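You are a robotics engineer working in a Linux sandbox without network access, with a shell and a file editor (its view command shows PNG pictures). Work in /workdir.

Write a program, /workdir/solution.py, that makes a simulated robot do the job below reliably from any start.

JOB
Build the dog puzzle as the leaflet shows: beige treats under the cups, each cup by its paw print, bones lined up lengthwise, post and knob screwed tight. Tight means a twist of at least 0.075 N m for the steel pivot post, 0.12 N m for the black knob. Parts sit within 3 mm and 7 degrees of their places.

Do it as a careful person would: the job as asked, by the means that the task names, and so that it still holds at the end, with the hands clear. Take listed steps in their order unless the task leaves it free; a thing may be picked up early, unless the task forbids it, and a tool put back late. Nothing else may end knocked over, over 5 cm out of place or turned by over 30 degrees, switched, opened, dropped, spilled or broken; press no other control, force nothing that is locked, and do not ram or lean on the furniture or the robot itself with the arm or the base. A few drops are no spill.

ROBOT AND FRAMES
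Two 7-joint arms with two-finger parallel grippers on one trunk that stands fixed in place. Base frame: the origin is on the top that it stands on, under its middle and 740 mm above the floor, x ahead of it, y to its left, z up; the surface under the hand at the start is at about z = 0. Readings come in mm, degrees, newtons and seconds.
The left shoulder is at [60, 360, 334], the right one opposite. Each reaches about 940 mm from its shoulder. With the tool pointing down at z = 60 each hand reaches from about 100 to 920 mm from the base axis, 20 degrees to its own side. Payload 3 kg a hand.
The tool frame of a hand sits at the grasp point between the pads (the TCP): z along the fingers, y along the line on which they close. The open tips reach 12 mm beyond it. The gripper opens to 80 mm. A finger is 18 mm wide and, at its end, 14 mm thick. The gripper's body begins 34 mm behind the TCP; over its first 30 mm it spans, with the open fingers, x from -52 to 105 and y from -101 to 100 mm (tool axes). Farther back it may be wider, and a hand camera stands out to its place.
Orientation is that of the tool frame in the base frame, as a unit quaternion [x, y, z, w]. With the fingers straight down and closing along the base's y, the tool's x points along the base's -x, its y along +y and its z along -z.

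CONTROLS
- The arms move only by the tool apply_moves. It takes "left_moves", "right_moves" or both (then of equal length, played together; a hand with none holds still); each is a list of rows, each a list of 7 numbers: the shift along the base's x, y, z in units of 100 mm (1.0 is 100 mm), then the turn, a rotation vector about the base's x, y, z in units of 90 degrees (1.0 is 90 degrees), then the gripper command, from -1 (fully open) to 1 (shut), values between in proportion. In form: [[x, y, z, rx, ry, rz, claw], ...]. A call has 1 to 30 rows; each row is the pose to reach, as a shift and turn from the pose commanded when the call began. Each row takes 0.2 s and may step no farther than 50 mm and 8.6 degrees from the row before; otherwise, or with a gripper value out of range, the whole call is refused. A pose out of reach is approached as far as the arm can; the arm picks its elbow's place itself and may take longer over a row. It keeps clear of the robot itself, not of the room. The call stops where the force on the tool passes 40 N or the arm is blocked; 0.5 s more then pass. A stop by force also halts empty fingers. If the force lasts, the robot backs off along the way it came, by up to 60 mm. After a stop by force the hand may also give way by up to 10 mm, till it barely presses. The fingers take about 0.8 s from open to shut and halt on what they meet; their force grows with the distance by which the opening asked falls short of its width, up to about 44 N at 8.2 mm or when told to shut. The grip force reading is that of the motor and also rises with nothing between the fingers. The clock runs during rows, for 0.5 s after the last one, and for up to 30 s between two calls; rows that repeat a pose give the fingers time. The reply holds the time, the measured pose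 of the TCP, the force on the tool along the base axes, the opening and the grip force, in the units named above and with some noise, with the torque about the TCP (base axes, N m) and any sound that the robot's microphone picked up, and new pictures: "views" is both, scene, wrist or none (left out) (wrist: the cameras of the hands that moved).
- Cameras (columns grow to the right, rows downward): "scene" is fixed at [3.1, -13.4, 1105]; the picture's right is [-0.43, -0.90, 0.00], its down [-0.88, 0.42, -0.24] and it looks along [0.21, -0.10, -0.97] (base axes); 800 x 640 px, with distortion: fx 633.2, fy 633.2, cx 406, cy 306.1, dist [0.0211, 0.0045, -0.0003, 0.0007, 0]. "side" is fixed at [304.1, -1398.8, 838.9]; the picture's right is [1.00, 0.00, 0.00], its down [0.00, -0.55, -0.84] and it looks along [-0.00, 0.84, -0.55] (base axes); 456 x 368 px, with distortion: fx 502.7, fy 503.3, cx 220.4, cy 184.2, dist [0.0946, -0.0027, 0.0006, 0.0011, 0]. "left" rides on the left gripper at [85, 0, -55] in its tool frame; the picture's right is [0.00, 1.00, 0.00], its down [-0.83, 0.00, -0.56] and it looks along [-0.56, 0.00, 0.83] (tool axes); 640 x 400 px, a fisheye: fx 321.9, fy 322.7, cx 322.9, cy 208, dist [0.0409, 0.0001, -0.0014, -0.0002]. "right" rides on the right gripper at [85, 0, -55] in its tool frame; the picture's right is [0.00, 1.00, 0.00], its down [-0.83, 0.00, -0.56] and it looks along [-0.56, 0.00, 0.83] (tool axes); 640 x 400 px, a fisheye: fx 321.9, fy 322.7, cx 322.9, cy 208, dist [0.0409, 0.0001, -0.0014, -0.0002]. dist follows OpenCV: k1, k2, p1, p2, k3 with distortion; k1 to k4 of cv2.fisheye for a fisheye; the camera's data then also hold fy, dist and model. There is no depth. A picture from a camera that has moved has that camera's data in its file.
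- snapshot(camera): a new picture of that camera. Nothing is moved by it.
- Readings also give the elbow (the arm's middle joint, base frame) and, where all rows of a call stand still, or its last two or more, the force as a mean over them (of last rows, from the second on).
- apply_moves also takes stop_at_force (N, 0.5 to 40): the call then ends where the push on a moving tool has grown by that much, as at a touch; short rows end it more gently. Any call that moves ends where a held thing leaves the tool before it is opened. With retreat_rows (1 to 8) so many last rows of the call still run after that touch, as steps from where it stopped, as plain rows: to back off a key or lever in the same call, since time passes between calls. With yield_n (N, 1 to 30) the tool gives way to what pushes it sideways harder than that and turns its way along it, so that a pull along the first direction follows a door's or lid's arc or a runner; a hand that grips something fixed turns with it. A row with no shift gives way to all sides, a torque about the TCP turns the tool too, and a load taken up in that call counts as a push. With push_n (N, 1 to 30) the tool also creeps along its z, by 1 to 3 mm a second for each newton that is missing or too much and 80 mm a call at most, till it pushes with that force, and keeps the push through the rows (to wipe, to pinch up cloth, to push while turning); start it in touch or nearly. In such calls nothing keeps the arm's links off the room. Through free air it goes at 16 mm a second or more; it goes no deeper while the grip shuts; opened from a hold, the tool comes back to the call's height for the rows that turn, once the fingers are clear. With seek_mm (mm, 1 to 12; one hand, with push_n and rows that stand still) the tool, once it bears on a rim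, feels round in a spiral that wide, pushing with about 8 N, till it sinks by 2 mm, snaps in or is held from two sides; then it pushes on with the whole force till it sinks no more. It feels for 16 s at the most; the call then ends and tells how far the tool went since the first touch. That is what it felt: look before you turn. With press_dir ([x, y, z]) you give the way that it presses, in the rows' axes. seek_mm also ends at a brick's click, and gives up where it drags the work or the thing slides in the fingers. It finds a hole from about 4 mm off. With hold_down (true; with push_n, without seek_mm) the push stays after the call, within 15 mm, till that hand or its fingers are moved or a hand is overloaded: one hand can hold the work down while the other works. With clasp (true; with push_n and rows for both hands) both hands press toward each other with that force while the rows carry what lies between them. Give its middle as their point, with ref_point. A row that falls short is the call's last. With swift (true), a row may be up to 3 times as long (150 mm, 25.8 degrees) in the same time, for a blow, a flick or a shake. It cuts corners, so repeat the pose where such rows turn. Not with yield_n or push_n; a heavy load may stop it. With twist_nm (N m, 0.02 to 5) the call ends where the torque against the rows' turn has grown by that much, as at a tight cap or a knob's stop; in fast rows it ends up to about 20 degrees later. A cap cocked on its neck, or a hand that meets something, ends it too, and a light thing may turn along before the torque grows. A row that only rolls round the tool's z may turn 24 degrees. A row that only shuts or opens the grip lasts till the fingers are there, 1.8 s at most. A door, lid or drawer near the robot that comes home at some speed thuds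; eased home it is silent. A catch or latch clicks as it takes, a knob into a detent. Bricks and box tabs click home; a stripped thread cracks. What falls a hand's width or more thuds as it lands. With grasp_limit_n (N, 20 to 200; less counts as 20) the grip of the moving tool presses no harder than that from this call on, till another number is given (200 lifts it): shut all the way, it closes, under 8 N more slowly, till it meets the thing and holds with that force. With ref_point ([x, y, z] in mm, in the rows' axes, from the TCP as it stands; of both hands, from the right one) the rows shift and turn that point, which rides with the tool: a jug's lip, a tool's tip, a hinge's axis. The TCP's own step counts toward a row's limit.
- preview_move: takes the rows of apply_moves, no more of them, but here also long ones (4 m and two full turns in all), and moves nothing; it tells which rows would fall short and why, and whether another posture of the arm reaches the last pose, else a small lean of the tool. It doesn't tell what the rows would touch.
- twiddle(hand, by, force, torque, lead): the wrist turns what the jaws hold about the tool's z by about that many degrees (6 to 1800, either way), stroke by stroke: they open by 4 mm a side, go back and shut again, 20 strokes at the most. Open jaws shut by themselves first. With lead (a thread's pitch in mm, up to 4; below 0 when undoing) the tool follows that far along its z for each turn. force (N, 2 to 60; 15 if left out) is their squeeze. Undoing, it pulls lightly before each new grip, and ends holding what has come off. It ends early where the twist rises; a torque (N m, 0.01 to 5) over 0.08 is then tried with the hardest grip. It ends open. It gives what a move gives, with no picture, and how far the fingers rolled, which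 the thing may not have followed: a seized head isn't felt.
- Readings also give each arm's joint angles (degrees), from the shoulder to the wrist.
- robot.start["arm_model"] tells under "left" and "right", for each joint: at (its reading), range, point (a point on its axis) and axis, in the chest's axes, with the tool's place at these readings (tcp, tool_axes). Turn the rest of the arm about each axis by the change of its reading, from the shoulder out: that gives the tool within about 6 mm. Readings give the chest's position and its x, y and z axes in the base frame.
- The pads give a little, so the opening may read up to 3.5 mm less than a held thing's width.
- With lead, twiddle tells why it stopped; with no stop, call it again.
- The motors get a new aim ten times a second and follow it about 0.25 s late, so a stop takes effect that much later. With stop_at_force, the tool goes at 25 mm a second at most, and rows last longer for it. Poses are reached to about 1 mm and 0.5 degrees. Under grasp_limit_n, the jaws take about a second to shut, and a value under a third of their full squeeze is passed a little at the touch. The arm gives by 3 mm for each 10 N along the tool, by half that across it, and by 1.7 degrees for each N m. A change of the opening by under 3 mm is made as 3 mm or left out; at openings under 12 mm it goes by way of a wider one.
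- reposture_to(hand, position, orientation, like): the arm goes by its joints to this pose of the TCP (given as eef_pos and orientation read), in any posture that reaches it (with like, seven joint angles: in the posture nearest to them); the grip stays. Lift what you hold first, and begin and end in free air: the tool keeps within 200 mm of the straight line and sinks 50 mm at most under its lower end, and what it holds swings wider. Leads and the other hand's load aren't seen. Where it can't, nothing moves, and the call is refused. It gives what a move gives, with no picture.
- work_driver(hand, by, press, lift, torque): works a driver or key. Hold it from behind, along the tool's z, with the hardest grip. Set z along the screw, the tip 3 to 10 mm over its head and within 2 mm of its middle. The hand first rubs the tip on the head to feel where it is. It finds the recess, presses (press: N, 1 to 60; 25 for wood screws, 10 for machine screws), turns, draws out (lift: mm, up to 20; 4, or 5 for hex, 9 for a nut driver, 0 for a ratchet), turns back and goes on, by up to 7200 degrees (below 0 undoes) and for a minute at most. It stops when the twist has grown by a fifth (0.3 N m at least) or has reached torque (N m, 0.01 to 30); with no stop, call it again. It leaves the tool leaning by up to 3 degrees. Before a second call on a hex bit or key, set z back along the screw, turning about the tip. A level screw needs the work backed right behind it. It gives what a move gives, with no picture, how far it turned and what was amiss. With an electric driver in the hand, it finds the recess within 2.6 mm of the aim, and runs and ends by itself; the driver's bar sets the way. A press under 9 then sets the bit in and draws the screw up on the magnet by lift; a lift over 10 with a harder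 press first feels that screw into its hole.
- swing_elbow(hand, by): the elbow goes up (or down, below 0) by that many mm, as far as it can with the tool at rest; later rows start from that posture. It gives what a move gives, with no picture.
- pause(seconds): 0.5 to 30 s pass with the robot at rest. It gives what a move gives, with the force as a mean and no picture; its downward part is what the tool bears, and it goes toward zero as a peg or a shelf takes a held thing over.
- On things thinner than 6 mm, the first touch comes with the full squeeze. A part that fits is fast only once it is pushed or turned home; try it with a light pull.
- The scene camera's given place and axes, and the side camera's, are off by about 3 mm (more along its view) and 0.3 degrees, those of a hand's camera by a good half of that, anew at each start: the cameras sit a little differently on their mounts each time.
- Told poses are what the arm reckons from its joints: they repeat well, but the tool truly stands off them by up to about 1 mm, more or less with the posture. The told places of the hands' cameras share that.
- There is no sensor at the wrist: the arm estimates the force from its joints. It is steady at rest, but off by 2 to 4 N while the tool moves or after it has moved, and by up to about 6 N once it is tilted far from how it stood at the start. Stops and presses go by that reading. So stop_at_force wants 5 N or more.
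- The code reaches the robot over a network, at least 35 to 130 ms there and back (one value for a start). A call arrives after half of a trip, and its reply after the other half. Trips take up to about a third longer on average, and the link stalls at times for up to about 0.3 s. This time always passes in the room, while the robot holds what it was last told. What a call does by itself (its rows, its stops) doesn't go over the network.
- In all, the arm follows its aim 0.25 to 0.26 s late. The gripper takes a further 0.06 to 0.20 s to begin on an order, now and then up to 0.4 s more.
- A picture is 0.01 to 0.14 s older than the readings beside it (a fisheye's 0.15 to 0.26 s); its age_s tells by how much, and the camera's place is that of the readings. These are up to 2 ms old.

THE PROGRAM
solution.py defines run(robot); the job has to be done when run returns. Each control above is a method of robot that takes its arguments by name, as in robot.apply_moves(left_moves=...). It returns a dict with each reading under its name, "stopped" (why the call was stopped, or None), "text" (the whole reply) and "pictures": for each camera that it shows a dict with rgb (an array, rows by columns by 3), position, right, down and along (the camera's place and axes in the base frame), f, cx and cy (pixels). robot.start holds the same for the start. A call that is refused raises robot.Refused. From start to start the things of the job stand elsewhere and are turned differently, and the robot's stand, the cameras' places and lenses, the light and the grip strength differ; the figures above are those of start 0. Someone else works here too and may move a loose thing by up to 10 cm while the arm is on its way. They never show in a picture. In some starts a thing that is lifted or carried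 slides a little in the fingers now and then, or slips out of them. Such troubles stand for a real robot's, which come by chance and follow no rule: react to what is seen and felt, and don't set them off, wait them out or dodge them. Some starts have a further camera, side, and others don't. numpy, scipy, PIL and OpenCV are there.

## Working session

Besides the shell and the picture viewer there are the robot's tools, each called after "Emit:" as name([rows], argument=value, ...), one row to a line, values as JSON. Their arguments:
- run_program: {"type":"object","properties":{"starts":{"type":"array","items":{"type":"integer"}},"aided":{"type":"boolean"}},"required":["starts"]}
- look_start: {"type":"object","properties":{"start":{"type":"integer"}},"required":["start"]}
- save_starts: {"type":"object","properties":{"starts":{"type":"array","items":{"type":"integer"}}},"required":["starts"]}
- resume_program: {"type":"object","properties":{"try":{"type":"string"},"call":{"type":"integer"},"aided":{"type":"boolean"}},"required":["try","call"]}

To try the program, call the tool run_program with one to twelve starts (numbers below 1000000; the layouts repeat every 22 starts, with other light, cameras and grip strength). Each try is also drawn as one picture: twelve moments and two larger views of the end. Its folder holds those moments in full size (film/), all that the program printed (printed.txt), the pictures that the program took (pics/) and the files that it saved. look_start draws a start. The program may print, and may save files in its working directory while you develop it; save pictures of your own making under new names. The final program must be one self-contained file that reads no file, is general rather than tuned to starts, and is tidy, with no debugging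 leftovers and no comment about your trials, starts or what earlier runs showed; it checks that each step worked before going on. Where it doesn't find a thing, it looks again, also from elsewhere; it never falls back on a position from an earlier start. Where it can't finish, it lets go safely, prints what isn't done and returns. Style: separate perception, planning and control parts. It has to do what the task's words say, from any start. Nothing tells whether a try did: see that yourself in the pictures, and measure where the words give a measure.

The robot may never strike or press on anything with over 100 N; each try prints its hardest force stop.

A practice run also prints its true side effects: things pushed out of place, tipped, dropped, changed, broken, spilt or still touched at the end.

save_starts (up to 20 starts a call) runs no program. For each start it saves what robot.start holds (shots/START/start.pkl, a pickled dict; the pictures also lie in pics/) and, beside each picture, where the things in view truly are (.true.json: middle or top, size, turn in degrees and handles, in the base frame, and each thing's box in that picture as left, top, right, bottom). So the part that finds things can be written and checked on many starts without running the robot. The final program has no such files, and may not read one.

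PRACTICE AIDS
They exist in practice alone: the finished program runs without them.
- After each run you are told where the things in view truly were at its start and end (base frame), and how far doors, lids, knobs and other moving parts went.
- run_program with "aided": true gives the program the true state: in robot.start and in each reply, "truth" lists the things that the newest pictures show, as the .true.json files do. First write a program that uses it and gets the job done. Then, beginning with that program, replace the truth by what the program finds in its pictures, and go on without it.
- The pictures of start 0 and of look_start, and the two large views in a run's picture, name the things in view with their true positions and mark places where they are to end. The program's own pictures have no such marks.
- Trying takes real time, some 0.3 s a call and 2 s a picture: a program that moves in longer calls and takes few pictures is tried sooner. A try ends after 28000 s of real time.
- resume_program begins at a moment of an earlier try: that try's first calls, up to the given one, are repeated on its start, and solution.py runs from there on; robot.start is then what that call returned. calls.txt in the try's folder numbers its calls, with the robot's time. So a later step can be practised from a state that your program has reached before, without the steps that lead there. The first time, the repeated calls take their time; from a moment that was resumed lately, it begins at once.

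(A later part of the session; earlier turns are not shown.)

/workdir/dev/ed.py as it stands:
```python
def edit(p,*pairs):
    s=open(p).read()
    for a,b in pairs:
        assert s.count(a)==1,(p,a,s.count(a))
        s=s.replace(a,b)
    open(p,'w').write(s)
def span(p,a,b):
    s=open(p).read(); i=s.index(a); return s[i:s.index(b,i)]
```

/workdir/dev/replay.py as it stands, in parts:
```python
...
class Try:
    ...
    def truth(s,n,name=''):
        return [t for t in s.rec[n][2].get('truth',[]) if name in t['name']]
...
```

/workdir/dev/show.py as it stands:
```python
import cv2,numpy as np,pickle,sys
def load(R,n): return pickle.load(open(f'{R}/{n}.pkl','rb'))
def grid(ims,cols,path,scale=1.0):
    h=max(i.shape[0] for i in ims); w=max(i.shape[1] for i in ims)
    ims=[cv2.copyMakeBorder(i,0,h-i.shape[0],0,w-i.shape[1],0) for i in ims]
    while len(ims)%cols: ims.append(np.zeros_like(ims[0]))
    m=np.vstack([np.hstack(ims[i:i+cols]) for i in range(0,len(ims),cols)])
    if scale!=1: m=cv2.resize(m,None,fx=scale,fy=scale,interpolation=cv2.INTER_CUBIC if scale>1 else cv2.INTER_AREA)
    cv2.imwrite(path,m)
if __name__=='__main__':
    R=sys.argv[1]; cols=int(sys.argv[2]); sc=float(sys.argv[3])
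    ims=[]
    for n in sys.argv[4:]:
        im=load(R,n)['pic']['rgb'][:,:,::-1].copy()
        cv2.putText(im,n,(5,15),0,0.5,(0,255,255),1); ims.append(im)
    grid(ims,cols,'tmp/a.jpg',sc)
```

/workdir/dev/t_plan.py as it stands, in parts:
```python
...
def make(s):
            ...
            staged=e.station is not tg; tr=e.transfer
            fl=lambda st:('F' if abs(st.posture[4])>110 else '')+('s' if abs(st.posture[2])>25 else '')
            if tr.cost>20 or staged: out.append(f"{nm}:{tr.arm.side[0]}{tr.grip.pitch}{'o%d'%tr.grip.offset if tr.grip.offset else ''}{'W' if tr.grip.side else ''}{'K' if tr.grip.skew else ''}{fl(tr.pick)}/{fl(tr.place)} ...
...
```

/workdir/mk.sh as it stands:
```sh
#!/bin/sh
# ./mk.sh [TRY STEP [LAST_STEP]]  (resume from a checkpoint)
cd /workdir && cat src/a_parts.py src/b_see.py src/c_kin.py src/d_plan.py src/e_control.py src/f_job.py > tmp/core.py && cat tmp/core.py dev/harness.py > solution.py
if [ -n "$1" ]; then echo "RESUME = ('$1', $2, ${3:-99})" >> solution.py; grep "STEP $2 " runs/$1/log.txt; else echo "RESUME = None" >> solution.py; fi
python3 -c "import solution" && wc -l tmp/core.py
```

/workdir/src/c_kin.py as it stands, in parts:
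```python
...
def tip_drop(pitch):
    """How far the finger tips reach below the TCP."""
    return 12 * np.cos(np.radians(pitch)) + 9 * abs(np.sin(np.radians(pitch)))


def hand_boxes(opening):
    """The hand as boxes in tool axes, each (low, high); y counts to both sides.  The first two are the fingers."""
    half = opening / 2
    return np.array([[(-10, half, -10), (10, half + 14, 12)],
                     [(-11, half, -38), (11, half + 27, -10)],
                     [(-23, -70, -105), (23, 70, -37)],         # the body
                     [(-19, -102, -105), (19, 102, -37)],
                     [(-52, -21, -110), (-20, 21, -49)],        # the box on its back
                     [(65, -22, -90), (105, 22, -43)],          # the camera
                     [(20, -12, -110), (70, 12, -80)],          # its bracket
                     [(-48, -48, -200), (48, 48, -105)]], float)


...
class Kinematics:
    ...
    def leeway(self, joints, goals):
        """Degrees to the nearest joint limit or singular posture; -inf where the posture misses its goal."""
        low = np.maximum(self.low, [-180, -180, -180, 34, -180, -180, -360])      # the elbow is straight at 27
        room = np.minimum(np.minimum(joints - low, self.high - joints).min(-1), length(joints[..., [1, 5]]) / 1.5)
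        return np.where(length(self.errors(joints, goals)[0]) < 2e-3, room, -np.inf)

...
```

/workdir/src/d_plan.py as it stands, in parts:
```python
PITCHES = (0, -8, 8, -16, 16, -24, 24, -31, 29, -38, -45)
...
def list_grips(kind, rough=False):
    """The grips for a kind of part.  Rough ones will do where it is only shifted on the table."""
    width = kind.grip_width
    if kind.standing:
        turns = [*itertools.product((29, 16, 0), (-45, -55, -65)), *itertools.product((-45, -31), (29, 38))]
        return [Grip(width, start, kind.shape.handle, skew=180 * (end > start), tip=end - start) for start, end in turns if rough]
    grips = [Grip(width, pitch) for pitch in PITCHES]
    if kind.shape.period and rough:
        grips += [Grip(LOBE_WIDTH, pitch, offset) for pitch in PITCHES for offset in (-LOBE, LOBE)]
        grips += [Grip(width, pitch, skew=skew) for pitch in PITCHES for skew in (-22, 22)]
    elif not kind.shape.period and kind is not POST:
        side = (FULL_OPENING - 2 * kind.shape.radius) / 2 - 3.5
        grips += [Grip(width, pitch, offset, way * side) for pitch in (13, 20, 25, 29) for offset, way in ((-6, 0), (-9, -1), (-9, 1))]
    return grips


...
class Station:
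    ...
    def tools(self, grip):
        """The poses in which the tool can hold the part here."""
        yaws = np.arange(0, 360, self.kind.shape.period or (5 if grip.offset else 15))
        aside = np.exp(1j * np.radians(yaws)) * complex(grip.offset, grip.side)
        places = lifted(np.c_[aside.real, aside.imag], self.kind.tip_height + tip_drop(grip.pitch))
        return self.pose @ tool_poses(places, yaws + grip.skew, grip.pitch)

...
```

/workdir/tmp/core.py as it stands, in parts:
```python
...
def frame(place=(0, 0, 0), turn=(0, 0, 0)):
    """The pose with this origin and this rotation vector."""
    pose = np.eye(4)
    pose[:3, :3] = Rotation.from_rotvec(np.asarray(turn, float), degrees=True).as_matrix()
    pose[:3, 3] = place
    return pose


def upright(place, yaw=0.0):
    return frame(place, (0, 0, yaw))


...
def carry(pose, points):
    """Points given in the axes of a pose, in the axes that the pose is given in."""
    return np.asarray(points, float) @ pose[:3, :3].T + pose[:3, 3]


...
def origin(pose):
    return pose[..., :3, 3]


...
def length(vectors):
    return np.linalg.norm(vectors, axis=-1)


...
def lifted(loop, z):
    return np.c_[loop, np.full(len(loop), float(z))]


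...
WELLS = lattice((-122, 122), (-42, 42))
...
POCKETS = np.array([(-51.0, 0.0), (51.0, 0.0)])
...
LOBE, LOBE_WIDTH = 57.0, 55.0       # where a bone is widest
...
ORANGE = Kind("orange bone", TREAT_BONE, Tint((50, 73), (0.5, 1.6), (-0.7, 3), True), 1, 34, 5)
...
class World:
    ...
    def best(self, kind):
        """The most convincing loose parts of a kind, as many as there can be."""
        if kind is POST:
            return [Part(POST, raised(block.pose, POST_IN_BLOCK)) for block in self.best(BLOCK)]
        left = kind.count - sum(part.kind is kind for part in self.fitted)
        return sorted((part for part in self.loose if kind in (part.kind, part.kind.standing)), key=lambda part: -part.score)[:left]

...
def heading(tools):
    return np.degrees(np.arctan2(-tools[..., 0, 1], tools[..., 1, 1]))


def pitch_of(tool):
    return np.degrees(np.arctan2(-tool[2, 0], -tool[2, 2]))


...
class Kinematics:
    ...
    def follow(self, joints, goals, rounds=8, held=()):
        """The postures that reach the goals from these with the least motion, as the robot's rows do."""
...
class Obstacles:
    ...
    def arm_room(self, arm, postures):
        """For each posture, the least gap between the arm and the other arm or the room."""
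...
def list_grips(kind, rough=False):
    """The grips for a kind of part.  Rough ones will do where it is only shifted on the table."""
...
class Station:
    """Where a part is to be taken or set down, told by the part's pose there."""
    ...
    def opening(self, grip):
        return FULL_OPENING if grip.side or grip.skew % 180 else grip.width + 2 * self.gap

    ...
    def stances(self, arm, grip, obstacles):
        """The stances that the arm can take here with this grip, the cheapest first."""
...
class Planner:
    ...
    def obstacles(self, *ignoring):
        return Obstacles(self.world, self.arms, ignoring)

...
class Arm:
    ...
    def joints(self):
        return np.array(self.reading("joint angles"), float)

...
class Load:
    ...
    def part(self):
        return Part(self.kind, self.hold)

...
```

```bash
cd /workdir && cp -r src tmp/src_v9 && python3 - <<'E'
import sys; sys.path.insert(0,'dev')
from ed import *
edit('src/c_kin.py',
("""        room = np.minimum(np.minimum(joints - low, self.high - joints).min(-1), length(joints[..., [1, 5]]) / 1.5)
""","""        high = self.high - abs(joints[..., 2:3]) / 12 * np.eye(7)[3]              # swung aside, it folds less far
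        room = np.minimum(np.minimum(joints - low, high - joints).min(-1), length(joints[..., [1, 5]]) / 1.5)
"""),
("""def hand_boxes(opening):""","""def back_drop(pitch):
    \"\"\"How far the box on the hand's back reaches below the TCP.\"\"\"
    return -49 * np.cos(np.radians(pitch)) - 52 * np.sin(np.radians(pitch))


def hand_boxes(opening):"""))
edit('src/d_plan.py',
("for pitch in PITCHES for offset in (-LOBE, LOBE)]","for pitch in (*PITCHES, -52, -59) for offset in (-LOBE, LOBE)]"),
("""        places = lifted(np.c_[aside.real, aside.imag], self.kind.tip_height + tip_drop(grip.pitch))
""","""        height = max(self.kind.tip_height + tip_drop(grip.pitch), back_drop(grip.pitch) + 6)
        places = lifted(np.c_[aside.real, aside.imag], height)
"""))
edit('dev/t_plan.py',("""('s' if abs(st.posture[2])>25 else '')""","""('s%d'%abs(st.posture[2]) if abs(st.posture[2])>25 else '')+('e%d'%st.posture[3] if st.posture[3]>163 else '')"""))
E
./mk.sh; cat tmp/new3.txt; python3 dev/t_plan.py 1 6 7 11 16 19 20 21
```

```text
2105 tmp/core.py
1 [ 279. -220.] 31s ora:r-52o57e168/c40->[ 495. -120.]
6 [ 285. -228.] 21s ora:r-45o57e165/c26->[495. 122.] whi:r-31/e168c21
7 [ 286. -121.] 15s pos:unseen ora:r16Fs40/s63c47
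11 [ 298. -208.] 20s ora:l-31o57s36/c38->[ 495. -183.]
16 [ 264. -210.] 26s bei:l25o-6/c21 ora:r8o-57Fs70/c21->[495. -85.] col:unseen kno:r-24/c26
19 [ 286. -190.] 15s ora:r-52o57e168/c42->[ 495. -140.] col:unseen
20 [323. -21.] 15s bei:r25o-6s39/c21 ora:l0o57s40/c13->[495.  29.]
21 [ 303. -211.] 16s ora:r-38o57e170/c38->[295.  39.]
```

```bash
cd /workdir && cat > tmp/q.py <<'E'
import sys; sys.path.insert(0,'dev')
from t_plan import *
for s in map(int,sys.argv[1:]):
    B=make(s); W=B.world; part=W.best(ORANGE)[0]; src_=Station(ORANGE,part.pose); ob=B.planner.obstacles(part)
    for g in list_grips(ORANGE,True):
        for arm in B.arms:
            for st in src_.stances(arm,g,ob)[:1]:
                print(s,arm.side,g.pitch,g.offset,g.skew,'cost %.1f'%st.cost,'room %.1f'%ob.room([st.tool],src_.opening(g),station=src_)[0],'arm %.1f'%ob.arm_room(arm,arm.kinematics.follow(st.posture[None],st.tool[None]))[0],st.posture.round())
E
python3 tmp/q.py 1 6 21 16 7; cat tmp/new3.txt
```

```text
1 right -52 57.0 0.0 cost 11.2 room 8.7 arm 29.1 [-101.    0.   -3.  168.   39.   61.    9.]
1 right -59 57.0 0.0 cost 13.9 room 6.0 arm 16.9 [-105.    4.   -3.  165.   38.   68.    8.]
6 right 8 -57.0 0.0 cost 7.1 room 20.7 arm 20.2 [ -33.   16.  -70.  161. -138.  -27.  -17.]
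6 right -38 57.0 0.0 cost 8.7 room 26.6 arm 60.9 [-93.  -6.  -5. 170.  21.  53.  10.]
6 right -45 57.0 0.0 cost 3.1 room 17.7 arm 46.2 [-96.  -1.  -3. 165.  22.  59.   8.]
6 right -52 57.0 0.0 cost 5.5 room 8.7 arm 29.3 [-99.   5.  -2. 161.  22.  65.   6.]
6 right -59 57.0 0.0 cost 11.5 room 6.0 arm 17.1 [-101.    9.   -1.  157.   21.   72.    6.]
6 right 16 0.0 22 cost 21.6 room 13.4 arm 85.0 [ -45.   13.  -44.  161. -152.  -29.  -12.]
21 right -38 57.0 0.0 cost 18.6 room 6.6 arm 60.9 [-42.  -6.   5. 170. -31.  51. -14.]
16 right 8 -57.0 0.0 cost 7.0 room 26.8 arm 21.2 [ -27.   16.  -70.  162. -138.  -27.  -19.]
16 right -38 57.0 0.0 cost 8.5 room 26.6 arm 60.9 [-87.  -6.  -5. 170.  20.  53.  10.]
16 right -45 57.0 0.0 cost 2.9 room 17.7 arm 46.1 [-90.  -1.  -3. 165.  20.  59.   8.]
16 right -52 57.0 0.0 cost 5.4 room 8.7 arm 29.3 [-93.   5.  -2. 161.  20.  66.   6.]
16 right -59 57.0 0.0 cost 11.6 room 6.0 arm 17.0 [-95.   9.  -1. 157.  19.  73.   5.]
16 right 16 0.0 22 cost 24.9 room 9.3 arm 81.4 [ -38.   13.  -44.  161. -153.  -28.  -13.]
7 right 16 0.0 0.0 cost 22.7 room 13.7 arm 90.5 [-70.  14.  40. 158. 155. -29.  13.]
7 right -8 -57.0 0.0 cost 22.4 room 41.7 arm 72.6 [ -74.   -0.   23.  164. -155.  -10.  -58.]
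7 right -8 57.0 0.0 cost 18.7 room 19.3 arm 95.4 [ -72.   14.   44.  153.  155.  -27. -166.]
7 right 8 -57.0 0.0 cost 18.6 room 26.1 arm 95.5 [-72.  14.  44. 153. 155. -27.  14.]
7 right -31 57.0 0.0 cost 5.7 room 15.2 arm 73.1 [-36.  -6.   3. 168. -10.  49.  -6.]
7 right -38 57.0 0.0 cost 10.2 room 6.6 arm 60.7 [-33.  -1.   2. 163. -10.  56.  -5.]
7 right 8 0.0 -22 cost 19.1 room 20.1 arm 75.6 [-100.   11.   65.  163.  156.  -23.   28.]
7 right -16 0.0 22 cost 39.6 room 3.2 arm 87.8 [ -67.   13.   46.  161.  146.  -29. -171.]
7 right 16 0.0 22 cost 33.7 room 5.3 arm 87.3 [-68.  13.  47. 162. 146. -29.   9.]
== new3
beige treat   far 205/211 0.52 near 256/256 0.62 sunfar  58/ 58 0.58 sunnear  50/ 50 0.57 FP 4 0.42
blue cup      far  45/ 45 0.64 near  46/ 46 0.65 sunfar  13/ 13 0.72 sunnear  10/ 10 0.66 FP 0 0.00
brown treat   far 319/322 0.50 near 265/265 0.61                                          FP 1 0.27
collar        far  68/ 73 0.56 near  34/ 35 0.68 sunfar   9/  9 0.53 sunnear   5/  5 0.71 FP 0 0.00
green cup     far  68/ 68 0.61 near  15/ 15 0.71                                          FP 0 0.00
knob          far  57/ 67 0.62 near  27/ 27 0.64                                          FP 4 0.32
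orange bone   far  24/ 24 0.77 near  13/ 13 0.79 sunfar   6/  7 0.67                      FP 0 0.00
post's block  far  55/ 67 0.69 near  29/ 30 0.73                                          FP 0 0.00
red cup       far  73/ 73 0.55 near  55/ 55 0.65                                          FP 0 0.00
spacer        far  68/ 68 0.73 near  29/ 30 0.78 sunfar   1/  2 0.75                      FP 0 0.00
teal bone     far  43/ 43 0.83 near  12/ 12 0.84                                          FP 0 0.00
white bone    far  42/ 43 0.74 near  15/ 15 0.80                                          FP 3 0.36
yellow cup    far  72/ 72 0.55 near  25/ 25 0.65                                          FP 0 0.00
```

```bash
cd /workdir && grep -A12 "STEP 14 " runs/038_start188/log.txt | cut -c1-220; cat > tmp/q.py <<'E'
import sys; sys.path.insert(0,'dev')
from replay import *
def dump(R,a,b):
    T=Try(R)
    for n in range(a,b):
        name,kw,rep=T.rec[n]
        side=kw.get('hand') or ('left' if 'left_moves' in kw else 'right')
        if isinstance(rep,dict) and side+'_eef_pos' in rep: print(n,name,side,np.round(kw.get('position',[])),'->',np.round(rep[side+'_eef_pos']),np.round(rep[side+'_joint angles']),np.round(rep[side+'_wrist_force']),str(rep.get('stopped'))[:30])
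        else: print(n,name,str(rep)[:150])
    return T
T=dump('038_start188',288,296); print(T.truth(2,'board'))
T=dump('038_start195',215,222); dump('038_start195',270,282)
E
python3 tmp/q.py;  grep -A22 "^#253" runs/038_start195/log.txt | cut -c1-220
```

```text
#282 t618 STEP 14 brown treat
#282 t618 plan brown treat [579.6 287.2 0.0] left 14.33 45.00 Grip(width=25, pitch=-31, offset=0.0, side=0.0, skew=0.0, tip=0.0) [2.4 28.8 -0.9 114.8 25.6 61.5 29.1] 30.21 direct
#287 t630 seen [579.7 286.6 0.0] 0.73 0.59 False
#289 t634 bottom [579.7 286.5 0.8] 0.87 1.00 [-9.5 0.1 15.8]
#290 t636 grip 22.50 18.50
#293 t640 PRINT the left arm was stopped: stopped (left hand): the force on the tool passed its limit at 40 N (the readings are from after the stop); the commanded pose is now the measured one
#297 t647 held [0.7 0.1 -0.5] [-0.1 -0.2 -0.0] 0.72 0.79 22.50
#297 t647 base teal bone [-0.2 -0.5 -0.5] 0.01 0.86 0.78
#300 t652 lower False -0.02 [-0.0 -0.4 -0.0] [0.2 0.9 0.1]
#303 t656 base teal bone [-0.2 -0.8 -0.9] 0.05 0.81 0.88
#303 t656 rest brown treat [-0.9 -0.8 1.0] 0.00 0.69 1.00
#303 t656 STEP 15 brown treat
#303 t656 plan brown treat [343.1 521.7 0.0] left 5.36 60.00 Grip(width=25, pitch=-16, offset=0.0, side=0.0, skew=0.0, tip=0.0) [-25.8 0.7 -5.7 159.7 13.5 34.6 16.4] -44.73 direct
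288 preview_move {'stopped': None, 'text': 'every row is in reach', 'every row is in reach': '', 'truth': [{'name': 'puzzle board', 'centre': [305.0, 190.0, 15.0], 'si
289 apply_moves left [] -> [580. 286.  19.] [  2.  38.  -0. 113.  28.  55.  26.] [-0.  0.  1.] None
290 apply_moves left [] -> [580. 286.  19.] [  2.  38.  -0. 113.  28.  55.  26.] [-1.  0.  1.] None
291 apply_moves left [] -> [579. 287.  49.] [  2.  34.  -1. 114.  27.  57.  27.] [-0.  0. -1.] None
292 apply_moves left [] -> [579. 287.  94.] [  3.  29.  -1. 115.  26.  61.  29.] [ 0.  0. -1.] None
293 reposture_to left [752. 281. 411.] -> [732. 281. 340.] [ 2. 19. -0. 95. 25. 62. 29.] [ 0. -0.  0.] stopped (left hand): the force
294 apply_moves left [] -> [732. 282. 338.] [ 2. 19. -1. 95. 25. 62. 29.] [-2.  1.  1.] None
295 apply_moves left [] -> [732. 282. 338.] [ 2. 19. -1. 95. 25. 62. 29.] [-1.  1.  1.] None
[{'name': 'puzzle board', 'centre': [305.0, 190.0, 15.0], 'size': [324.0, 164.0, 30.0], 'yaw': -90.0, 'tilt': 0, 'foot_top_z': [0.0, 30.0]}]
215 apply_moves right [] -> [ 144. -646.  240.] [-70. -29.  -2. 160.  -4.  64.  -9.] [ 3. -1. -0.] None
216 reposture_to right [ 575. -646.  240.] -> [ 574. -647.  240.] [-26.  17.  -0. 108. -14.  64. -48.] [ 0.  1. -1.] None
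217 apply_moves right [] -> [ 574. -646.  240.] [-26.  17.   0. 108. -14.  64. -48.] [0. 0. 0.] None
218 reposture_to right [ 575. -645.  350.] -> [ 575. -645.  350.] [-25.  12.   0. 100. -12.  78. -51.] [ 2. -1. -1.] None
219 reposture_to right [ 717. -137.  300.] -> [ 696. -432.  328.] [ -4.  18.   1.  94. -13.  72. -71.] [-5.  1.  1.] stopped (right hand): the forc
220 apply_moves right [] -> [ 696. -433.  328.] [ -4.  18.   1.  94. -13.  72. -71.] [ 1.  2. -0.] None
221 apply_moves right [] -> [ 696. -433.  328.] [ -4.  19.   1.  94. -13.  72. -71.] [0. 2. 0.] None
270 apply_moves right [] -> [535.  95.  19.] [33. 53.  2. 88. 50. 62. 45.] [0. 2. 2.] stopped in row 5 (right hand):
271 apply_moves right [] -> [534.  95.  19.] [33. 53.  2. 88. 50. 61. 44.] [ 2.  1. -0.] None
272 apply_moves right [] -> [533.  95.  49.] [33. 49.  2. 90. 50. 63. 46.] [ 1.  1. -2.] None
273 apply_moves right [] -> [533.  95.  94.] [32. 44.  2. 93. 49. 65. 48.] [ 2.  1. -1.] None
274 reposture_to right [ 400. -330.  600.] -> [ 400. -330.  600.] [  6. -33.  -1. 111.  -0. 103.   5.] [ 1.  1. -0.] None
275 reposture_to left [495. 136.  92.] -> [495. 136.  92.] [ 25.  16.   2. 139.  -2.  25. -17.] [ 1. -2. -1.] None
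276 apply_moves left [] -> [496. 135.  92.] [ 25.  16.   2. 139.  -2.  25. -17.] [ 0. -1. -1.] None
277 preview_move {'stopped': None, 'text': 'every row is in reach', 'every row is in reach': '', 'truth': [{'name': 'puzzle board', 'centre': [286.0, -189.0, 15.0], 's
278 apply_moves left [] -> [496. 136.  33.] [ 24.  26.   2. 137.  -2.  17. -17.] [-1.  0.  1.] stopped in row 15 (left hand):
279 apply_moves left [] -> [496. 136.  33.] [ 25.  26.   2. 138.  -2.  16. -17.] [-2.  0.  3.] None
280 apply_moves left [] -> [497. 136. 153.] [ 24.   8.   4. 140.  -0.  33. -18.] [ 0.  0. -1.] None
281 apply_moves left [] -> [497. 136. 153.] [ 24.   8.   4. 140.  -0.  33. -18.] [ 0.  0. -1.] None
#253 t565 search orange bone [145.0 -732.5] [200.1 -476.6 0.0]
#253 t565 plan orange bone [200.1 -476.6 0.0] right 39.44 -129.13 Grip(width=55.0, pitch=-45, offset=57.0, side=0.0, skew=0.0, tip=0.0) [21.8 61.5 -86.6 167.3 75.9 105.3 -13.2] -45.00 [495.0 135.8 0.0]
#258 t579 seen [200.1 -476.6 0.0] 0.19 0.00 True
#260 t584 bottom [200.2 -477.4 -0.1] 0.89 0.89 [25.8 1.0 53.9]
#261 t585 grip 51.90 31.90
#263 t588 held [-0.1 -0.6 -0.4] [0.1 -0.1 -0.5] 0.78 0.83 51.90
#268 t601 held [0.1 -0.5 0.4] [0.1 0.5 0.0] 0.81 0.82 51.90
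#270 t606 lower True -1.05 [0.5 0.3 -1.1] [0.2 2.1 1.7]
#273 t610 plan orange bone [495.5 135.8 0.0] left 3.48 -45.29 Grip(width=34, pitch=0, offset=0.0, side=0.0, skew=0.0, tip=0.0) [27.2 16.3 0.0 139.2 -0.0 24.6 -18.1] -94.86 direct
#276 t619 seen [496.4 135.7 0.0] 0.67 0.91 False
#278 t623 PRINT the left hand was held up on its way down
#281 t628 plan orange bone [434.0 173.8 0.0] left 0.77 -45.31 Grip(width=34, pitch=0, offset=0.0, side=0.0, skew=0.0, tip=0.0) [26.4 8.2 0.0 152.8 -0.0 19.1 -18.9] -94.86 direct
#283 t631 seen [434.4 173.2 0.0] 0.66 0.73 False
#285 t636 bottom [434.8 172.9 -0.5] 0.92 0.71 [-0.1 0.4 17.5]
#286 t637 grip 33.90 31.90
#288 t640 held [-0.4 -0.4 0.2] [0.1 0.1 -0.3] 0.89 0.57 33.90
#291 t644 held [0.1 0.0 -5.3] [0.0 0.2 -0.1] 0.88 0.63 33.90
#291 t644 base board [0.1 -0.4 -0.1] 0.07 0.99 0.22
#294 t651 lower False -0.46 [-0.3 0.0 -0.5] [-0.2 -0.5 -2.6]
#297 t655 base board [-0.1 0.2 -0.1] -0.05 0.92 0.55
#297 t655 rest orange bone [0.4 -0.1 -0.8] 0.05 0.66 1.00
#297 t655 STEP 11 brown treat
#297 t655 plan brown treat [408.9 37.2 0.0] left 1.93 180.00 Grip(width=25, pitch=0, offset=0.0, side=0.0, skew=0.0, tip=0.0) [42.7 14.8 0.1 142.0 -0.2 23.1 -137.2] 115.20 direct
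#299 t660 seen [408.5 36.6 0.0] 0.67 0.76 False
```

```bash
cd /workdir && cat dev/acc.py; python3 dev/acc.py 038 | cut -c1-220; grep -B1 -A30 "STEP 13 " runs/038_start195/log.txt | grep -v plan | cut -c1-150
```

```text
"""True offsets of fitted parts at the end of aided tries."""
import sys,glob; sys.path.insert(0,'dev')
from replay import *
for R in sys.argv[1:]:
  for d in sorted(glob.glob(f'/workdir/runs/{R}*')):
    rec=pickle.load(open(d+'/rec.pkl','rb')); last={}
    fr=[r['truth'] for _,_,r in rec if isinstance(r,dict) and r.get('truth')]
    if not fr: continue
    out={}
    for tr in fr:
        g=lambda n:[t for t in tr if n in t['name']]
        P=lambda t:upright(t['centre'],t['yaw'])
        for t in tr:
            c=np.array(t['centre']); n=t['name']
            if c[2]<18 or not g('board'): continue
            B=P(g('board')[0]); l=carry(inverse(B),c)[:2]
            if 'beige' in n and c[2]<35 or 'cup' in n and 40<c[2]<60:
                k=length(WELLS-l).argmin()
                if length(WELLS[k]-l)<12: out[n[:3] if 'beige' in n else 'cup',k]=(length(WELLS[k]-l),c[2],t.get('tilt',0))
            elif 'brown' in n and 50<c[2]<85:
                bn='orange' if c[2]<67 else 'teal'
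                if g(bn) and length(carry(inverse(B),g(bn)[0]['centre'])[:2])<8:
                    l2=carry(inverse(P(g(bn)[0])),c)[:2]; k=length(POCKETS-l2).argmin()
                    if length(POCKETS[k]-l2)<10: out['bro',bn[0]+str(int(l[0]>0))]=(length(POCKETS[k]-l2),c[2],t.get('tilt',0))
            elif 'bone' in n and length(l)<8 and c[2]<100: out['bon',n[0]]=(length(l),c[2],wrapped(t['yaw']-yaw_of(B),180))
    print(os.path.basename(d),' | '.join(k0+' '+' '.join(f'{v[0]:.1f}'+(f'/{v[2]:.0f}' if abs(v[2])>1.5 else '') for k,v in sorted(out.items(),key=str) if k[0]==k0) for k0 in('bei','cup','bro','bon')))
038_start177 bei 0.8 1.8 0.5 0.8 | cup 1.2 1.8 0.5 0.8 | bro 2.3 1.9 0.4 0.8 | bon 0.0 1.0 1.4
038_start180 bei 0.3 1.2 1.4 0.7 | cup 1.7 0.3 0.3 1.2 | bro 2.3 1.3 1.1 0.9 | bon 1.0 0.0 0.0
038_start182 bei 1.4 1.7 1.4 | cup 2.4 1.7 1.4 1.7 | bro 2.2 2.2 1.6 0.4 | bon 1.0 1.0 1.4
038_start183 bei 0.6 0.3 0.8 0.4 | cup 0.6 0.3 0.8 0.6 | bro 0.4 1.2 0.7 1.6 | bon 0.0/2 1.0 1.0
038_start185 bei 0.5 1.0 0.7 0.5 | cup 1.9 1.3 0.3 0.5 | bro 1.0 0.7 0.4 0.7 | bon 1.0 0.0 0.0
038_start187 bei 1.2 0.8 0.8 1.2 | cup 0.3 2.1 1.1 1.2 | bro 1.4 1.0 0.1 1.0 | bon 0.0 0.0 1.0
038_start188 bei 1.4 2.2 1.4 1.4 | cup 1.0 1.4 0.0 1.4 | bro 0.1 0.9 1.4 0.0 | bon 1.0 1.0 1.0
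038_start190 bei 1.4 1.1 1.2 0.5 | cup 0.8 0.6 0.6 0.9 | bro 1.0 1.0 1.0 0.7 | bon 0.0 1.0 1.4
038_start192 bei 1.5 0.6 0.4 0.5 | cup 0.5 0.6 0.4 0.5 | bro 0.1 1.4 0.2 0.2 | bon 1.0 1.0 0.0
038_start195 bei 0.8 1.9 0.5 1.8 | cup 0.8 0.5 1.0 1.4 | bro 1.0 0.9 2.2 1.9 | bon 0.0 0.0 1.0
038_start196 bei 0.9 1.8 | cup 0.9 1.8 0.9 0.9 | bro 0.2 0.2 0.5 1.0 | bon 1.4 0.0/-3 1.0
038_start197 bei 0.9 0.5 0.6 0.9 | cup 0.6 1.3 0.5 0.6 | bro  | bon 
#328 t709 rest brown treat [1.1 1.7 2.1] 0.00 0.54 1.00
#328 t709 STEP 13 teal bone
#332 t718 seen [309.2 -498.4 0.0] 0.79 0.64 False
#334 t722 bottom [309.4 -498.4 -0.2] 0.92 0.64 [-12.6 0.2 20.3]
#335 t724 grip 33.90 31.60
#337 t726 held [0.2 -0.4 -0.1] [0.1 0.0 0.1] 0.98 0.57 33.90
#340 t732 held [-2.0 -0.1 0.1] [0.1 -0.1 -0.1] 0.94 0.57 33.90
#340 t732 base board [-1.1 1.5 1.1] 0.17 0.93 0.19
#343 t739 lower False 0.58 [0.5 0.3 0.6] [1.4 -1.6 0.1]
#346 t743 base board [0.0 -0.5 0.3] 0.07 0.98 0.41
#346 t743 rest teal bone [0.3 0.3 -0.5] -0.36 0.68 1.00
#346 t743 STEP 14 brown treat
#350 t751 seen [396.2 103.4 0.0] 0.70 0.45 False
#352 t756 bottom [396.2 103.5 0.1] 0.93 1.00 [0.2 0.1 16.3]
#353 t758 grip 22.30 16.80
#357 t765 held [1.2 0.6 -1.3] [-0.1 0.9 0.0] 0.84 0.73 22.30
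#357 t765 base teal bone [1.4 -0.4 0.8] 0.00 0.78 0.52
#360 t770 lower False -0.84 [-0.1 -0.2 -0.8] [-0.1 -0.5 -0.7]
#363 t773 base teal bone [1.4 -0.6 -0.2] -0.01 0.60 0.73
#363 t773 rest brown treat [-0.6 3.2 2.9] 0.00 0.49 1.00
#363 t773 STEP 15 brown treat
#365 t778 seen [601.4 -121.9 0.0] 0.77 1.99 False
#367 t782 bottom [601.3 -121.8 0.0] 0.93 1.00 [-0.0 0.4 16.4]
#368 t784 grip 22.30 18.10
#372 t789 held [0.7 0.3 -0.7] [-0.1 0.7 0.0] 0.85 0.72 22.30
#372 t789 base teal bone [1.9 -0.4 -0.3] -0.27 0.83 0.68
#375 t794 lower False -0.21 [-0.5 0.5 -0.2] [-1.0 0.7 0.1]
#378 t798 base teal bone [1.9 -0.3 -0.3] 0.14 0.78 0.68
#378 t798 rest brown treat [-0.9 3.0 3.2] 0.00 0.49 1.00
```

```bash
cd /workdir && python3 dev/acc.py 02 030 031 032 038 2>/dev/null > tmp/acc.txt; python3 - <<'E'
import re,numpy as np
d={k:[] for k in('bei','cup','bro','bon')}; yaw=[]
for l in open('/workdir/tmp/acc.txt'):
    for part in l.split(' ',1)[1].split('|'):
        w=part.split()
        for x in w[1:]:
            d[w[0]].append(float(x.split('/')[0]))
            if '/' in x: yaw.append((w[0],x))
for k,v in d.items(): print(k,len(v),np.round(np.percentile(v,[50,75,90]),1),np.sort(v)[-12:])
print(yaw)
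E
```

```text
bei 31 [1.2 1.9 2.6] [1.5 1.6 1.7 1.9 1.9 2.  2.3 2.6 2.6 3.1 3.3 3.7]
cup 28 [0.9 1.4 1.5] [1.1 1.3 1.3 1.3 1.4 1.4 1.4 1.5 1.5 1.6 1.7 1.8]
bro 24 [1.2 1.7 2.1] [1.2 1.3 1.3 1.4 1.4 1.7 1.8 1.8 1.8 2.2 2.8 4.5]
bon 18 [0.5 1.  1.4] [0.  0.  0.  1.  1.  1.  1.  1.  1.  1.4 1.4 1.4]
[]
```

```bash
cd /workdir && cat tmp/acc.txt | cut -c1-150; sed -i "s/    rec=pickle.load(open(d+'\/rec.pkl','rb')); last={}/    if not os.path.exists(d+'\/rec.pkl'): continue\n    rec=pickle.load(open(d+'\/rec.pkl','rb')); last={}/" dev/acc.py; python3 dev/acc.py 029 030 031 032 038 > tmp/acc.txt; python3 - <<'E'
import re,numpy as np
d={k:[] for k in('bei','cup','bro','bon')}; yaw=[]
for l in open('/workdir/tmp/acc.txt'):
    for part in l.split(' ',1)[1].split('|'):
        w=part.split()
        for x in w[1:]:
            d[w[0]].append(float(x.split('/')[0]))
            if '/' in x: yaw.append((w[0],x))
for k,v in d.items(): print(k,len(v),np.round(np.percentile(v,[50,75,90]),1),np.sort(v)[-12:])
print(yaw)
E
```

```text
020_start9 bei  | cup  | bro  | bon 
021_start10 bei  | cup  | bro  | bon 
022_start4 bei 0.3 0.8 | cup  | bro  | bon 
023_start2 bei 3.1 0.9 0.3 2.0 | cup 1.4 1.7 1.3 0.3 | bro 4.5 2.2 0.1 0.1 | bon 1.4 0.0 1.0
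023_start3 bei 1.9 1.7 0.7 1.3 | cup 0.6 0.7 1.4 1.4 | bro 1.7 1.0 0.5 2.8 | bon 1.0 0.0 0.0
023_start4 bei 0.9 1.2 0.8 | cup 0.3 0.8 0.3 0.7 | bro 1.3 1.3 0.9 0.1 | bon 0.0 1.0 1.0
023_start5 bei 1.5 1.6 1.1 1.5 | cup 1.8 1.1 1.6 1.5 | bro 0.8 1.8 1.8 1.4 | bon 1.0 0.0 1.0
024_start12 bei 2.6 2.6 0.4 | cup  | bro  | bon 
024_start19 bei 0.5 0.5 1.3 0.5 | cup 0.5 0.5 0.6 0.5 | bro  | bon 
024_start26 bei 2.3 1.9 3.7 3.3 | cup 0.5 0.7 1.3 1.3 | bro 1.0 1.2 1.1 0.1 | bon 0.0 0.0 0.0
024_start9 bei 1.2 0.3 0.7 | cup 1.5 1.0 0.3 1.1 | bro 1.8 1.4 0.4 0.4 | bon 1.4 1.4 0.0
bei 157 [0.9 1.4 2. ] [2.2 2.3 2.3 2.3 2.3 2.4 2.4 2.6 2.7 2.7 2.8 3.6]
cup 155 [0.9 1.4 1.8] [1.8 1.9 1.9 1.9 2.  2.  2.  2.1 2.2 2.3 2.3 2.4]
bro 144 [1.  1.4 2. ] [2.2 2.2 2.2 2.2 2.2 2.3 2.3 2.4 2.6 2.6 2.9 2.9]
bon 108 [1.  1.  1.4] [1.4 1.4 1.4 1.4 1.4 1.4 1.4 1.4 1.4 1.4 1.4 1.4]
[('bon', '1.4/-4'), ('bon', '0.0/2'), ('bon', '0.0/-3')]
```

```bash
cd /workdir && cat > tmp/q.py <<'E'
import sys,glob; sys.path.insert(0,'dev')
from replay import *
rows=[]
for d in sorted(glob.glob('runs/029*')+glob.glob('runs/03[018]*')):
    if not os.path.exists(d+'/rec.pkl'): continue
    rec=pickle.load(open(d+'/rec.pkl','rb')); L=open(d+'/log.txt').read().split('\n')
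    for i,l in enumerate(L):
        if ' rest b' in l and 'treat' in l:
            n=int(l.split()[0][1:]); lo=[k for k in L[:i] if ' lower ' in k][-1]; m=int(lo.split()[0][1:])
            if n-m!=3: continue
            kw=rec[m][1]; side='left' if 'left_moves' in kw else 'right'; r=rec[m][2]
            tool=frame(r[side+'_eef_pos'],Rotation.from_quat(r[side+'_orientation']).as_rotvec(degrees=True))
            def near(rep,name,p):
                c=[t for t in rep.get('truth',[]) if name in t['name']]
                return min(c,key=lambda t:length(np.array(t['centre'])-p)) if c else None
            a=near(r,'treat',origin(tool)); b=near(rec[n][2],'treat',origin(tool))
            if not a or not b: continue
            dv=np.array(b['centre'])-a['centre']; h=np.radians(heading(tool)); c=complex(*dv[:2])*np.exp(-1j*h)
            off=np.array(re.findall(r'-?\d+\.\d+',l),float); o=complex(*off[:2])*np.exp(-1j*h)
            if length(dv[:2])<8: rows.append((pitch_of(tool),c.real,c.imag,dv[2],o.real,o.imag,side=='left','brown' in l,a['tilt']))
R=np.array(rows,float); print(len(R))
for lo,hi in ((-50,-20),(-20,-4),(-4,4),(4,20),(20,40)):
  for br in (0,1):
    s=R[(R[:,0]>lo)&(R[:,0]<=hi)&(R[:,7]==br)]
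    if len(s): print(lo,hi,br,len(s),'drift',s[:,1:4].mean(0),s[:,1:3].std(0),'seen',s[:,4:6].mean(0),s[:,4:6].std(0))
print(R[np.argsort(-length(R[:,1:3]))[:14]])
E
python3 tmp/q.py
```

```text
297
-50 -20 0 22 drift [  0.11  -0.07 -12.86] [0.53 0.58] seen [-0.93  0.11] [0.66 0.48]
-50 -20 1 16 drift [  0.1   -0.08 -13.81] [0.6  0.24] seen [-0.78  0.05] [0.97 0.51]
-20 -4 0 19 drift [  0.14   0.02 -12.74] [0.53 0.35] seen [-0.49 -0.03] [0.68 0.32]
-20 -4 1 16 drift [ -0.08   0.1  -13.62] [0.32 0.5 ] seen [-0.64 -0.05] [0.76 0.41]
-4 4 0 65 drift [  0.08   0.05 -12.98] [0.45 0.43] seen [-1.11 -0.1 ] [0.73 0.46]
-4 4 1 102 drift [  0.15  -0.01 -13.7 ] [0.48 0.4 ] seen [-1.57 -0.01] [0.87 0.51]
4 20 0 33 drift [ -0.04   0.   -12.67] [0.37 0.4 ] seen [-1.63 -0.07] [0.69 0.38]
4 20 1 10 drift [  0.11   0.1  -13.8 ] [0.44 0.29] seen [-2.01  0.32] [0.83 0.4 ]
20 40 0 14 drift [  0.23   0.12 -13.21] [0.58 0.31] seen [-1.11  0.46] [0.93 0.44]
[[ -0.16  -1.96  -1.07 -13.    -2.03  -1.97   1.     1.     0.  ]
 [  7.64  -1.95   1.09 -13.    -3.58   0.46   0.     0.     0.  ]
 [-15.55   1.98   1.04 -13.     1.04   0.24   1.     0.     0.  ]
 [  0.37   1.25   1.85 -14.    -1.31   1.1    0.     1.     0.  ]
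 [  0.25   2.23  -0.12 -14.     0.14   0.17   0.     1.     0.  ]
 [ -0.15   0.33   2.21 -12.    -0.65   1.68   0.     0.     1.  ]
 [ 25.37   2.12   0.72 -13.     0.07   1.2    1.     0.     1.  ]
 [-45.18   2.23  -0.07 -13.     0.56   0.61   1.     1.     0.  ]
 [  0.37   1.63  -1.15 -13.    -0.6   -1.54   0.     0.     1.  ]
 [-37.76   1.42  -1.41 -12.     0.    -1.56   1.     0.     0.  ]
 [  0.62   0.13  -1.41 -14.    -3.03  -0.2    1.     1.     1.  ]
 [  8.84   1.41   0.03 -14.    -0.37   0.77   0.     1.     1.  ]
 [-23.94  -0.     1.41 -13.    -0.57   0.85   0.     0.     0.  ]
 [  0.12   0.99   1.01 -13.    -0.71   0.39   1.     0.     0.  ]]
```

```bash
cd /workdir && python3 - <<'E'
s=open('tmp/q.py').read()
s=s.replace("""            if length(dv[:2])<8:""","""            bs=[t for t in rec[n][2]['truth'] if ('board' in t['name'] if 'beige' in l else 'bone' in t['name'] and abs(t['centre'][2]-b['centre'][2])<6)]
            if not bs: continue
            P=upright(bs[0]['centre'],bs[0]['yaw']); seats=carry(P,lifted(WELLS if 'beige' in l else POCKETS,0)); e=np.array(b['centre'])-seats; e=e[length(e[:,:2]).argmin()]; o=complex(*e[:2])*np.exp(-1j*h)
            if length(dv[:2])<8:""").replace("np.argsort(-length(R[:,1:3]))","np.argsort(-length(R[:,4:6]))")
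exec(s)
E
```

```text
297
-50 -20 0 22 drift [  0.11  -0.07 -12.86] [0.53 0.58] seen [0.15 0.16] [0.83 0.8 ]
-50 -20 1 16 drift [  0.1   -0.08 -13.81] [0.6  0.24] seen [-0.19  0.11] [0.81 0.62]
-20 -4 0 19 drift [  0.14   0.02 -12.74] [0.53 0.35] seen [ 0.19 -0.11] [0.74 0.69]
-20 -4 1 16 drift [ -0.08   0.1  -13.62] [0.32 0.5 ] seen [ 0.13 -0.26] [0.72 0.77]
-4 4 0 65 drift [  0.08   0.05 -12.98] [0.45 0.43] seen [-0.08 -0.04] [0.92 0.75]
-4 4 1 102 drift [  0.15  -0.01 -13.7 ] [0.48 0.4 ] seen [-0.48 -0.03] [0.75 0.6 ]
4 20 0 33 drift [ -0.04   0.   -12.67] [0.37 0.4 ] seen [-0.05 -0.2 ] [0.71 0.61]
4 20 1 10 drift [  0.11   0.1  -13.8 ] [0.44 0.29] seen [0.1  0.31] [0.61 0.91]
20 40 0 14 drift [  0.23   0.12 -13.21] [0.58 0.31] seen [0.17 0.27] [1.15 0.77]
[[ 25.37   2.12   0.72 -13.     3.36   1.16   1.     0.     1.  ]
 [  0.37   1.63  -1.15 -13.     1.42  -2.41   0.     0.     1.  ]
 [ -7.36  -0.5    0.86 -14.     1.18  -2.27   0.     1.     1.  ]
 [  0.84   0.     0.   -14.    -2.24  -0.05   1.     1.     1.  ]
 [-37.76   1.42  -1.41 -12.     0.71  -2.12   1.     0.     0.  ]
 [  0.82  -0.     0.   -14.    -2.17   0.09   1.     1.     1.  ]
 [  0.33  -1.1    0.89 -12.    -1.99  -0.73   1.     0.     0.  ]
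 [  8.84   1.41   0.03 -14.     1.46   1.53   0.     1.     1.  ]
 [  0.13   0.93  -0.37 -13.     2.05  -0.33   0.     0.     0.  ]
 [ -0.16  -1.96  -1.07 -13.    -0.97  -1.81   1.     1.     0.  ]
 [-15.38   0.     0.   -14.    -1.09  -1.73   1.     0.     1.  ]
 [  0.67   0.     0.   -14.    -2.02  -0.02   1.     1.     1.  ]
 [ -0.1    0.13  -1.41 -13.    -0.59  -1.92   1.     1.     0.  ]
 [  0.12  -0.     0.   -13.    -1.61  -1.16   0.     1.     0.  ]]
```

```bash
cd /workdir
./mk.sh
```

```text
2105 tmp/core.py
```

Emit:
run_program(starts=[197,177], aided=true)

```text
start 197: the program ran to its end; ended at 794 s after 382 calls; force stops 2, the hardest at 40 N; side effects: none; picture: runs/043_start197/film.png
truly, at the start (base frame, mm): puzzle board middle [303.0, -211.0, 15.0], turned -100.0 degrees; beige dog treat middle [121.0, -50.0, 8.0], turned -70.0 degrees; red hiding cup middle [362.0, 225.0, 26.0], turned 112.0 degrees; beige dog treat middle [243.0, 52.0, 8.0], turned -114.0 degrees; blue hiding cup middle [278.0, 200.0, 26.0], turned 109.0 degrees; beige dog treat middle [370.0, -6.0, 8.0], turned -98.0 degrees; yellow hiding cup middle [568.0, -120.0, 26.0], turned -97.0 degrees; beige dog treat middle [222.0, 98.0, 8.0], turned -82.0 degrees; green hiding cup middle [554.0, 146.0, 26.0], turned -76.0 degrees; orange treat bone middle [132.0, -530.0, 11.0], turned 5.0 degrees; brown dog treat middle [439.0, 15.0, 8.0], turned -114.0 degrees; brown dog treat middle [315.0, 121.0, 8.0], turned 168.0 degrees; teal treat bone middle [276.0, -510.0, 11.0], turned -108.0 degrees; brown dog treat middle [567.0, 30.0, 8.0], turned -27.0 degrees; brown dog treat middle [424.0, 104.0, 8.0], turned 52.0 degrees; white cover bone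 middle [447.0, -526.0, 8.0], turned -1.0 degrees
truly, at the end (base frame, mm): puzzle board middle [302.0, -210.0, 15.0], turned -100.0 degrees; red hiding cup middle [283.0, -82.0, 49.0], turned 28.0 degrees; blue hiding cup middle [365.0, -96.0, 49.0], turned 54.0 degrees; beige dog treat middle [281.0, -83.0, 22.0], turned -108.0 degrees; yellow hiding cup middle [241.0, -322.0, 49.0], turned -167.0 degrees; green hiding cup middle [323.0, -338.0, 49.0], turned -171.0 degrees; orange treat bone middle [302.0, -209.0, 56.0], turned 80.0 degrees; brown dog treat middle [311.0, -160.0, 57.0], turned 176.0 degrees; brown dog treat middle [294.0, -260.0, 57.0], turned 158.0 degrees; teal treat bone middle [303.0, -209.0, 77.0], turned 81.0 degrees; brown dog treat middle [293.0, -259.0, 78.0], turned -36.0 degrees; brown dog treat middle [311.0, -159.0, 78.0], turned -2.0 degrees; white cover bone middle [458.0, -398.0, 26.0], turned 0.0 degrees; grey spacer middle [303.0, -209.0, 38.0], turned 95.0 degrees; brass collar middle [514.0, -232.0, 8.0], turned 111.0 degrees; steel pivot post middle [302.0, -210.0, 73.0], turned -36.0 degrees
the right arm was stopped: stopped (right hand): the held thing left the tool; the commanded pose is now the measured one
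the right hand was held up on its way down
the right hand was held up on its way down
the right hand was held up on its way down
the right hand was held up on its way down
the right hand was held up on its way down
Not done: white bone, collar, knob

start 177: the program ran to its end; ended at 957 s after 396 calls; force stops 0; side effects: none; picture: runs/043_start177/film.png
truly, at the start (base frame, mm): puzzle board middle [279.0, -220.0, 15.0], turned -95.0 degrees; beige dog treat middle [160.0, 55.0, 8.0], turned 12.0 degrees; red hiding cup middle [317.0, 238.0, 26.0], turned -97.0 degrees; beige dog treat middle [166.0, 4.0, 8.0], turned 159.0 degrees; blue hiding cup middle [125.0, 117.0, 26.0], turned -77.0 degrees; beige dog treat middle [264.0, -12.0, 8.0], turned -146.0 degrees; yellow hiding cup middle [479.0, -77.0, 26.0], turned -14.0 degrees; beige dog treat middle [255.0, 98.0, 8.0], turned -68.0 degrees; green hiding cup middle [626.0, 59.0, 26.0], turned 128.0 degrees; orange treat bone middle [150.0, -521.0, 11.0], turned 31.0 degrees; brown dog treat middle [358.0, 42.0, 8.0], turned -84.0 degrees; brown dog treat middle [377.0, 143.0, 8.0], turned 88.0 degrees; teal treat bone middle [338.0, -493.0, 11.0], turned -98.0 degrees; brown dog treat middle [470.0, 5.0, 8.0], turned -148.0 degrees; brown dog treat middle [500.0, 74.0, 8.0], turned 145.0 degrees; white cover bone middle [448.0, -507.0, 8.0], turned -68.0 degrees
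truly, at the end (base frame, mm): puzzle board middle [279.0, -219.0, 15.0], turned -95.0 degrees; beige dog treat middle [225.0, -337.0, 22.0], turned 66.0 degrees; red hiding cup middle [248.0, -94.0, 49.0], turned -177.0 degrees; beige dog treat middle [332.0, -102.0, 22.0], turned 154.0 degrees; blue hiding cup middle [332.0, -102.0, 49.0], turned -159.0 degrees; beige dog treat middle [249.0, -93.0, 22.0], turned -150.0 degrees; yellow hiding cup middle [226.0, -337.0, 49.0], turned -78.0 degrees; beige dog treat middle [310.0, -345.0, 22.0], turned 1.0 degrees; green hiding cup middle [309.0, -345.0, 49.0], turned 48.0 degrees; orange treat bone middle [279.0, -219.0, 56.0], turned -95.0 degrees; brown dog treat middle [284.0, -169.0, 56.0], turned -142.0 degrees; brown dog treat middle [284.0, -169.0, 77.0], turned 22.0 degrees; teal treat bone middle [279.0, -219.0, 77.0], turned 84.0 degrees; brown dog treat middle [275.0, -268.0, 57.0], turned -78.0 degrees; brown dog treat middle [273.0, -270.0, 78.0], turned 80.0 degrees; white cover bone middle [278.0, -219.0, 95.0], turned -95.0 degrees
the right hand was held up on its way down
```

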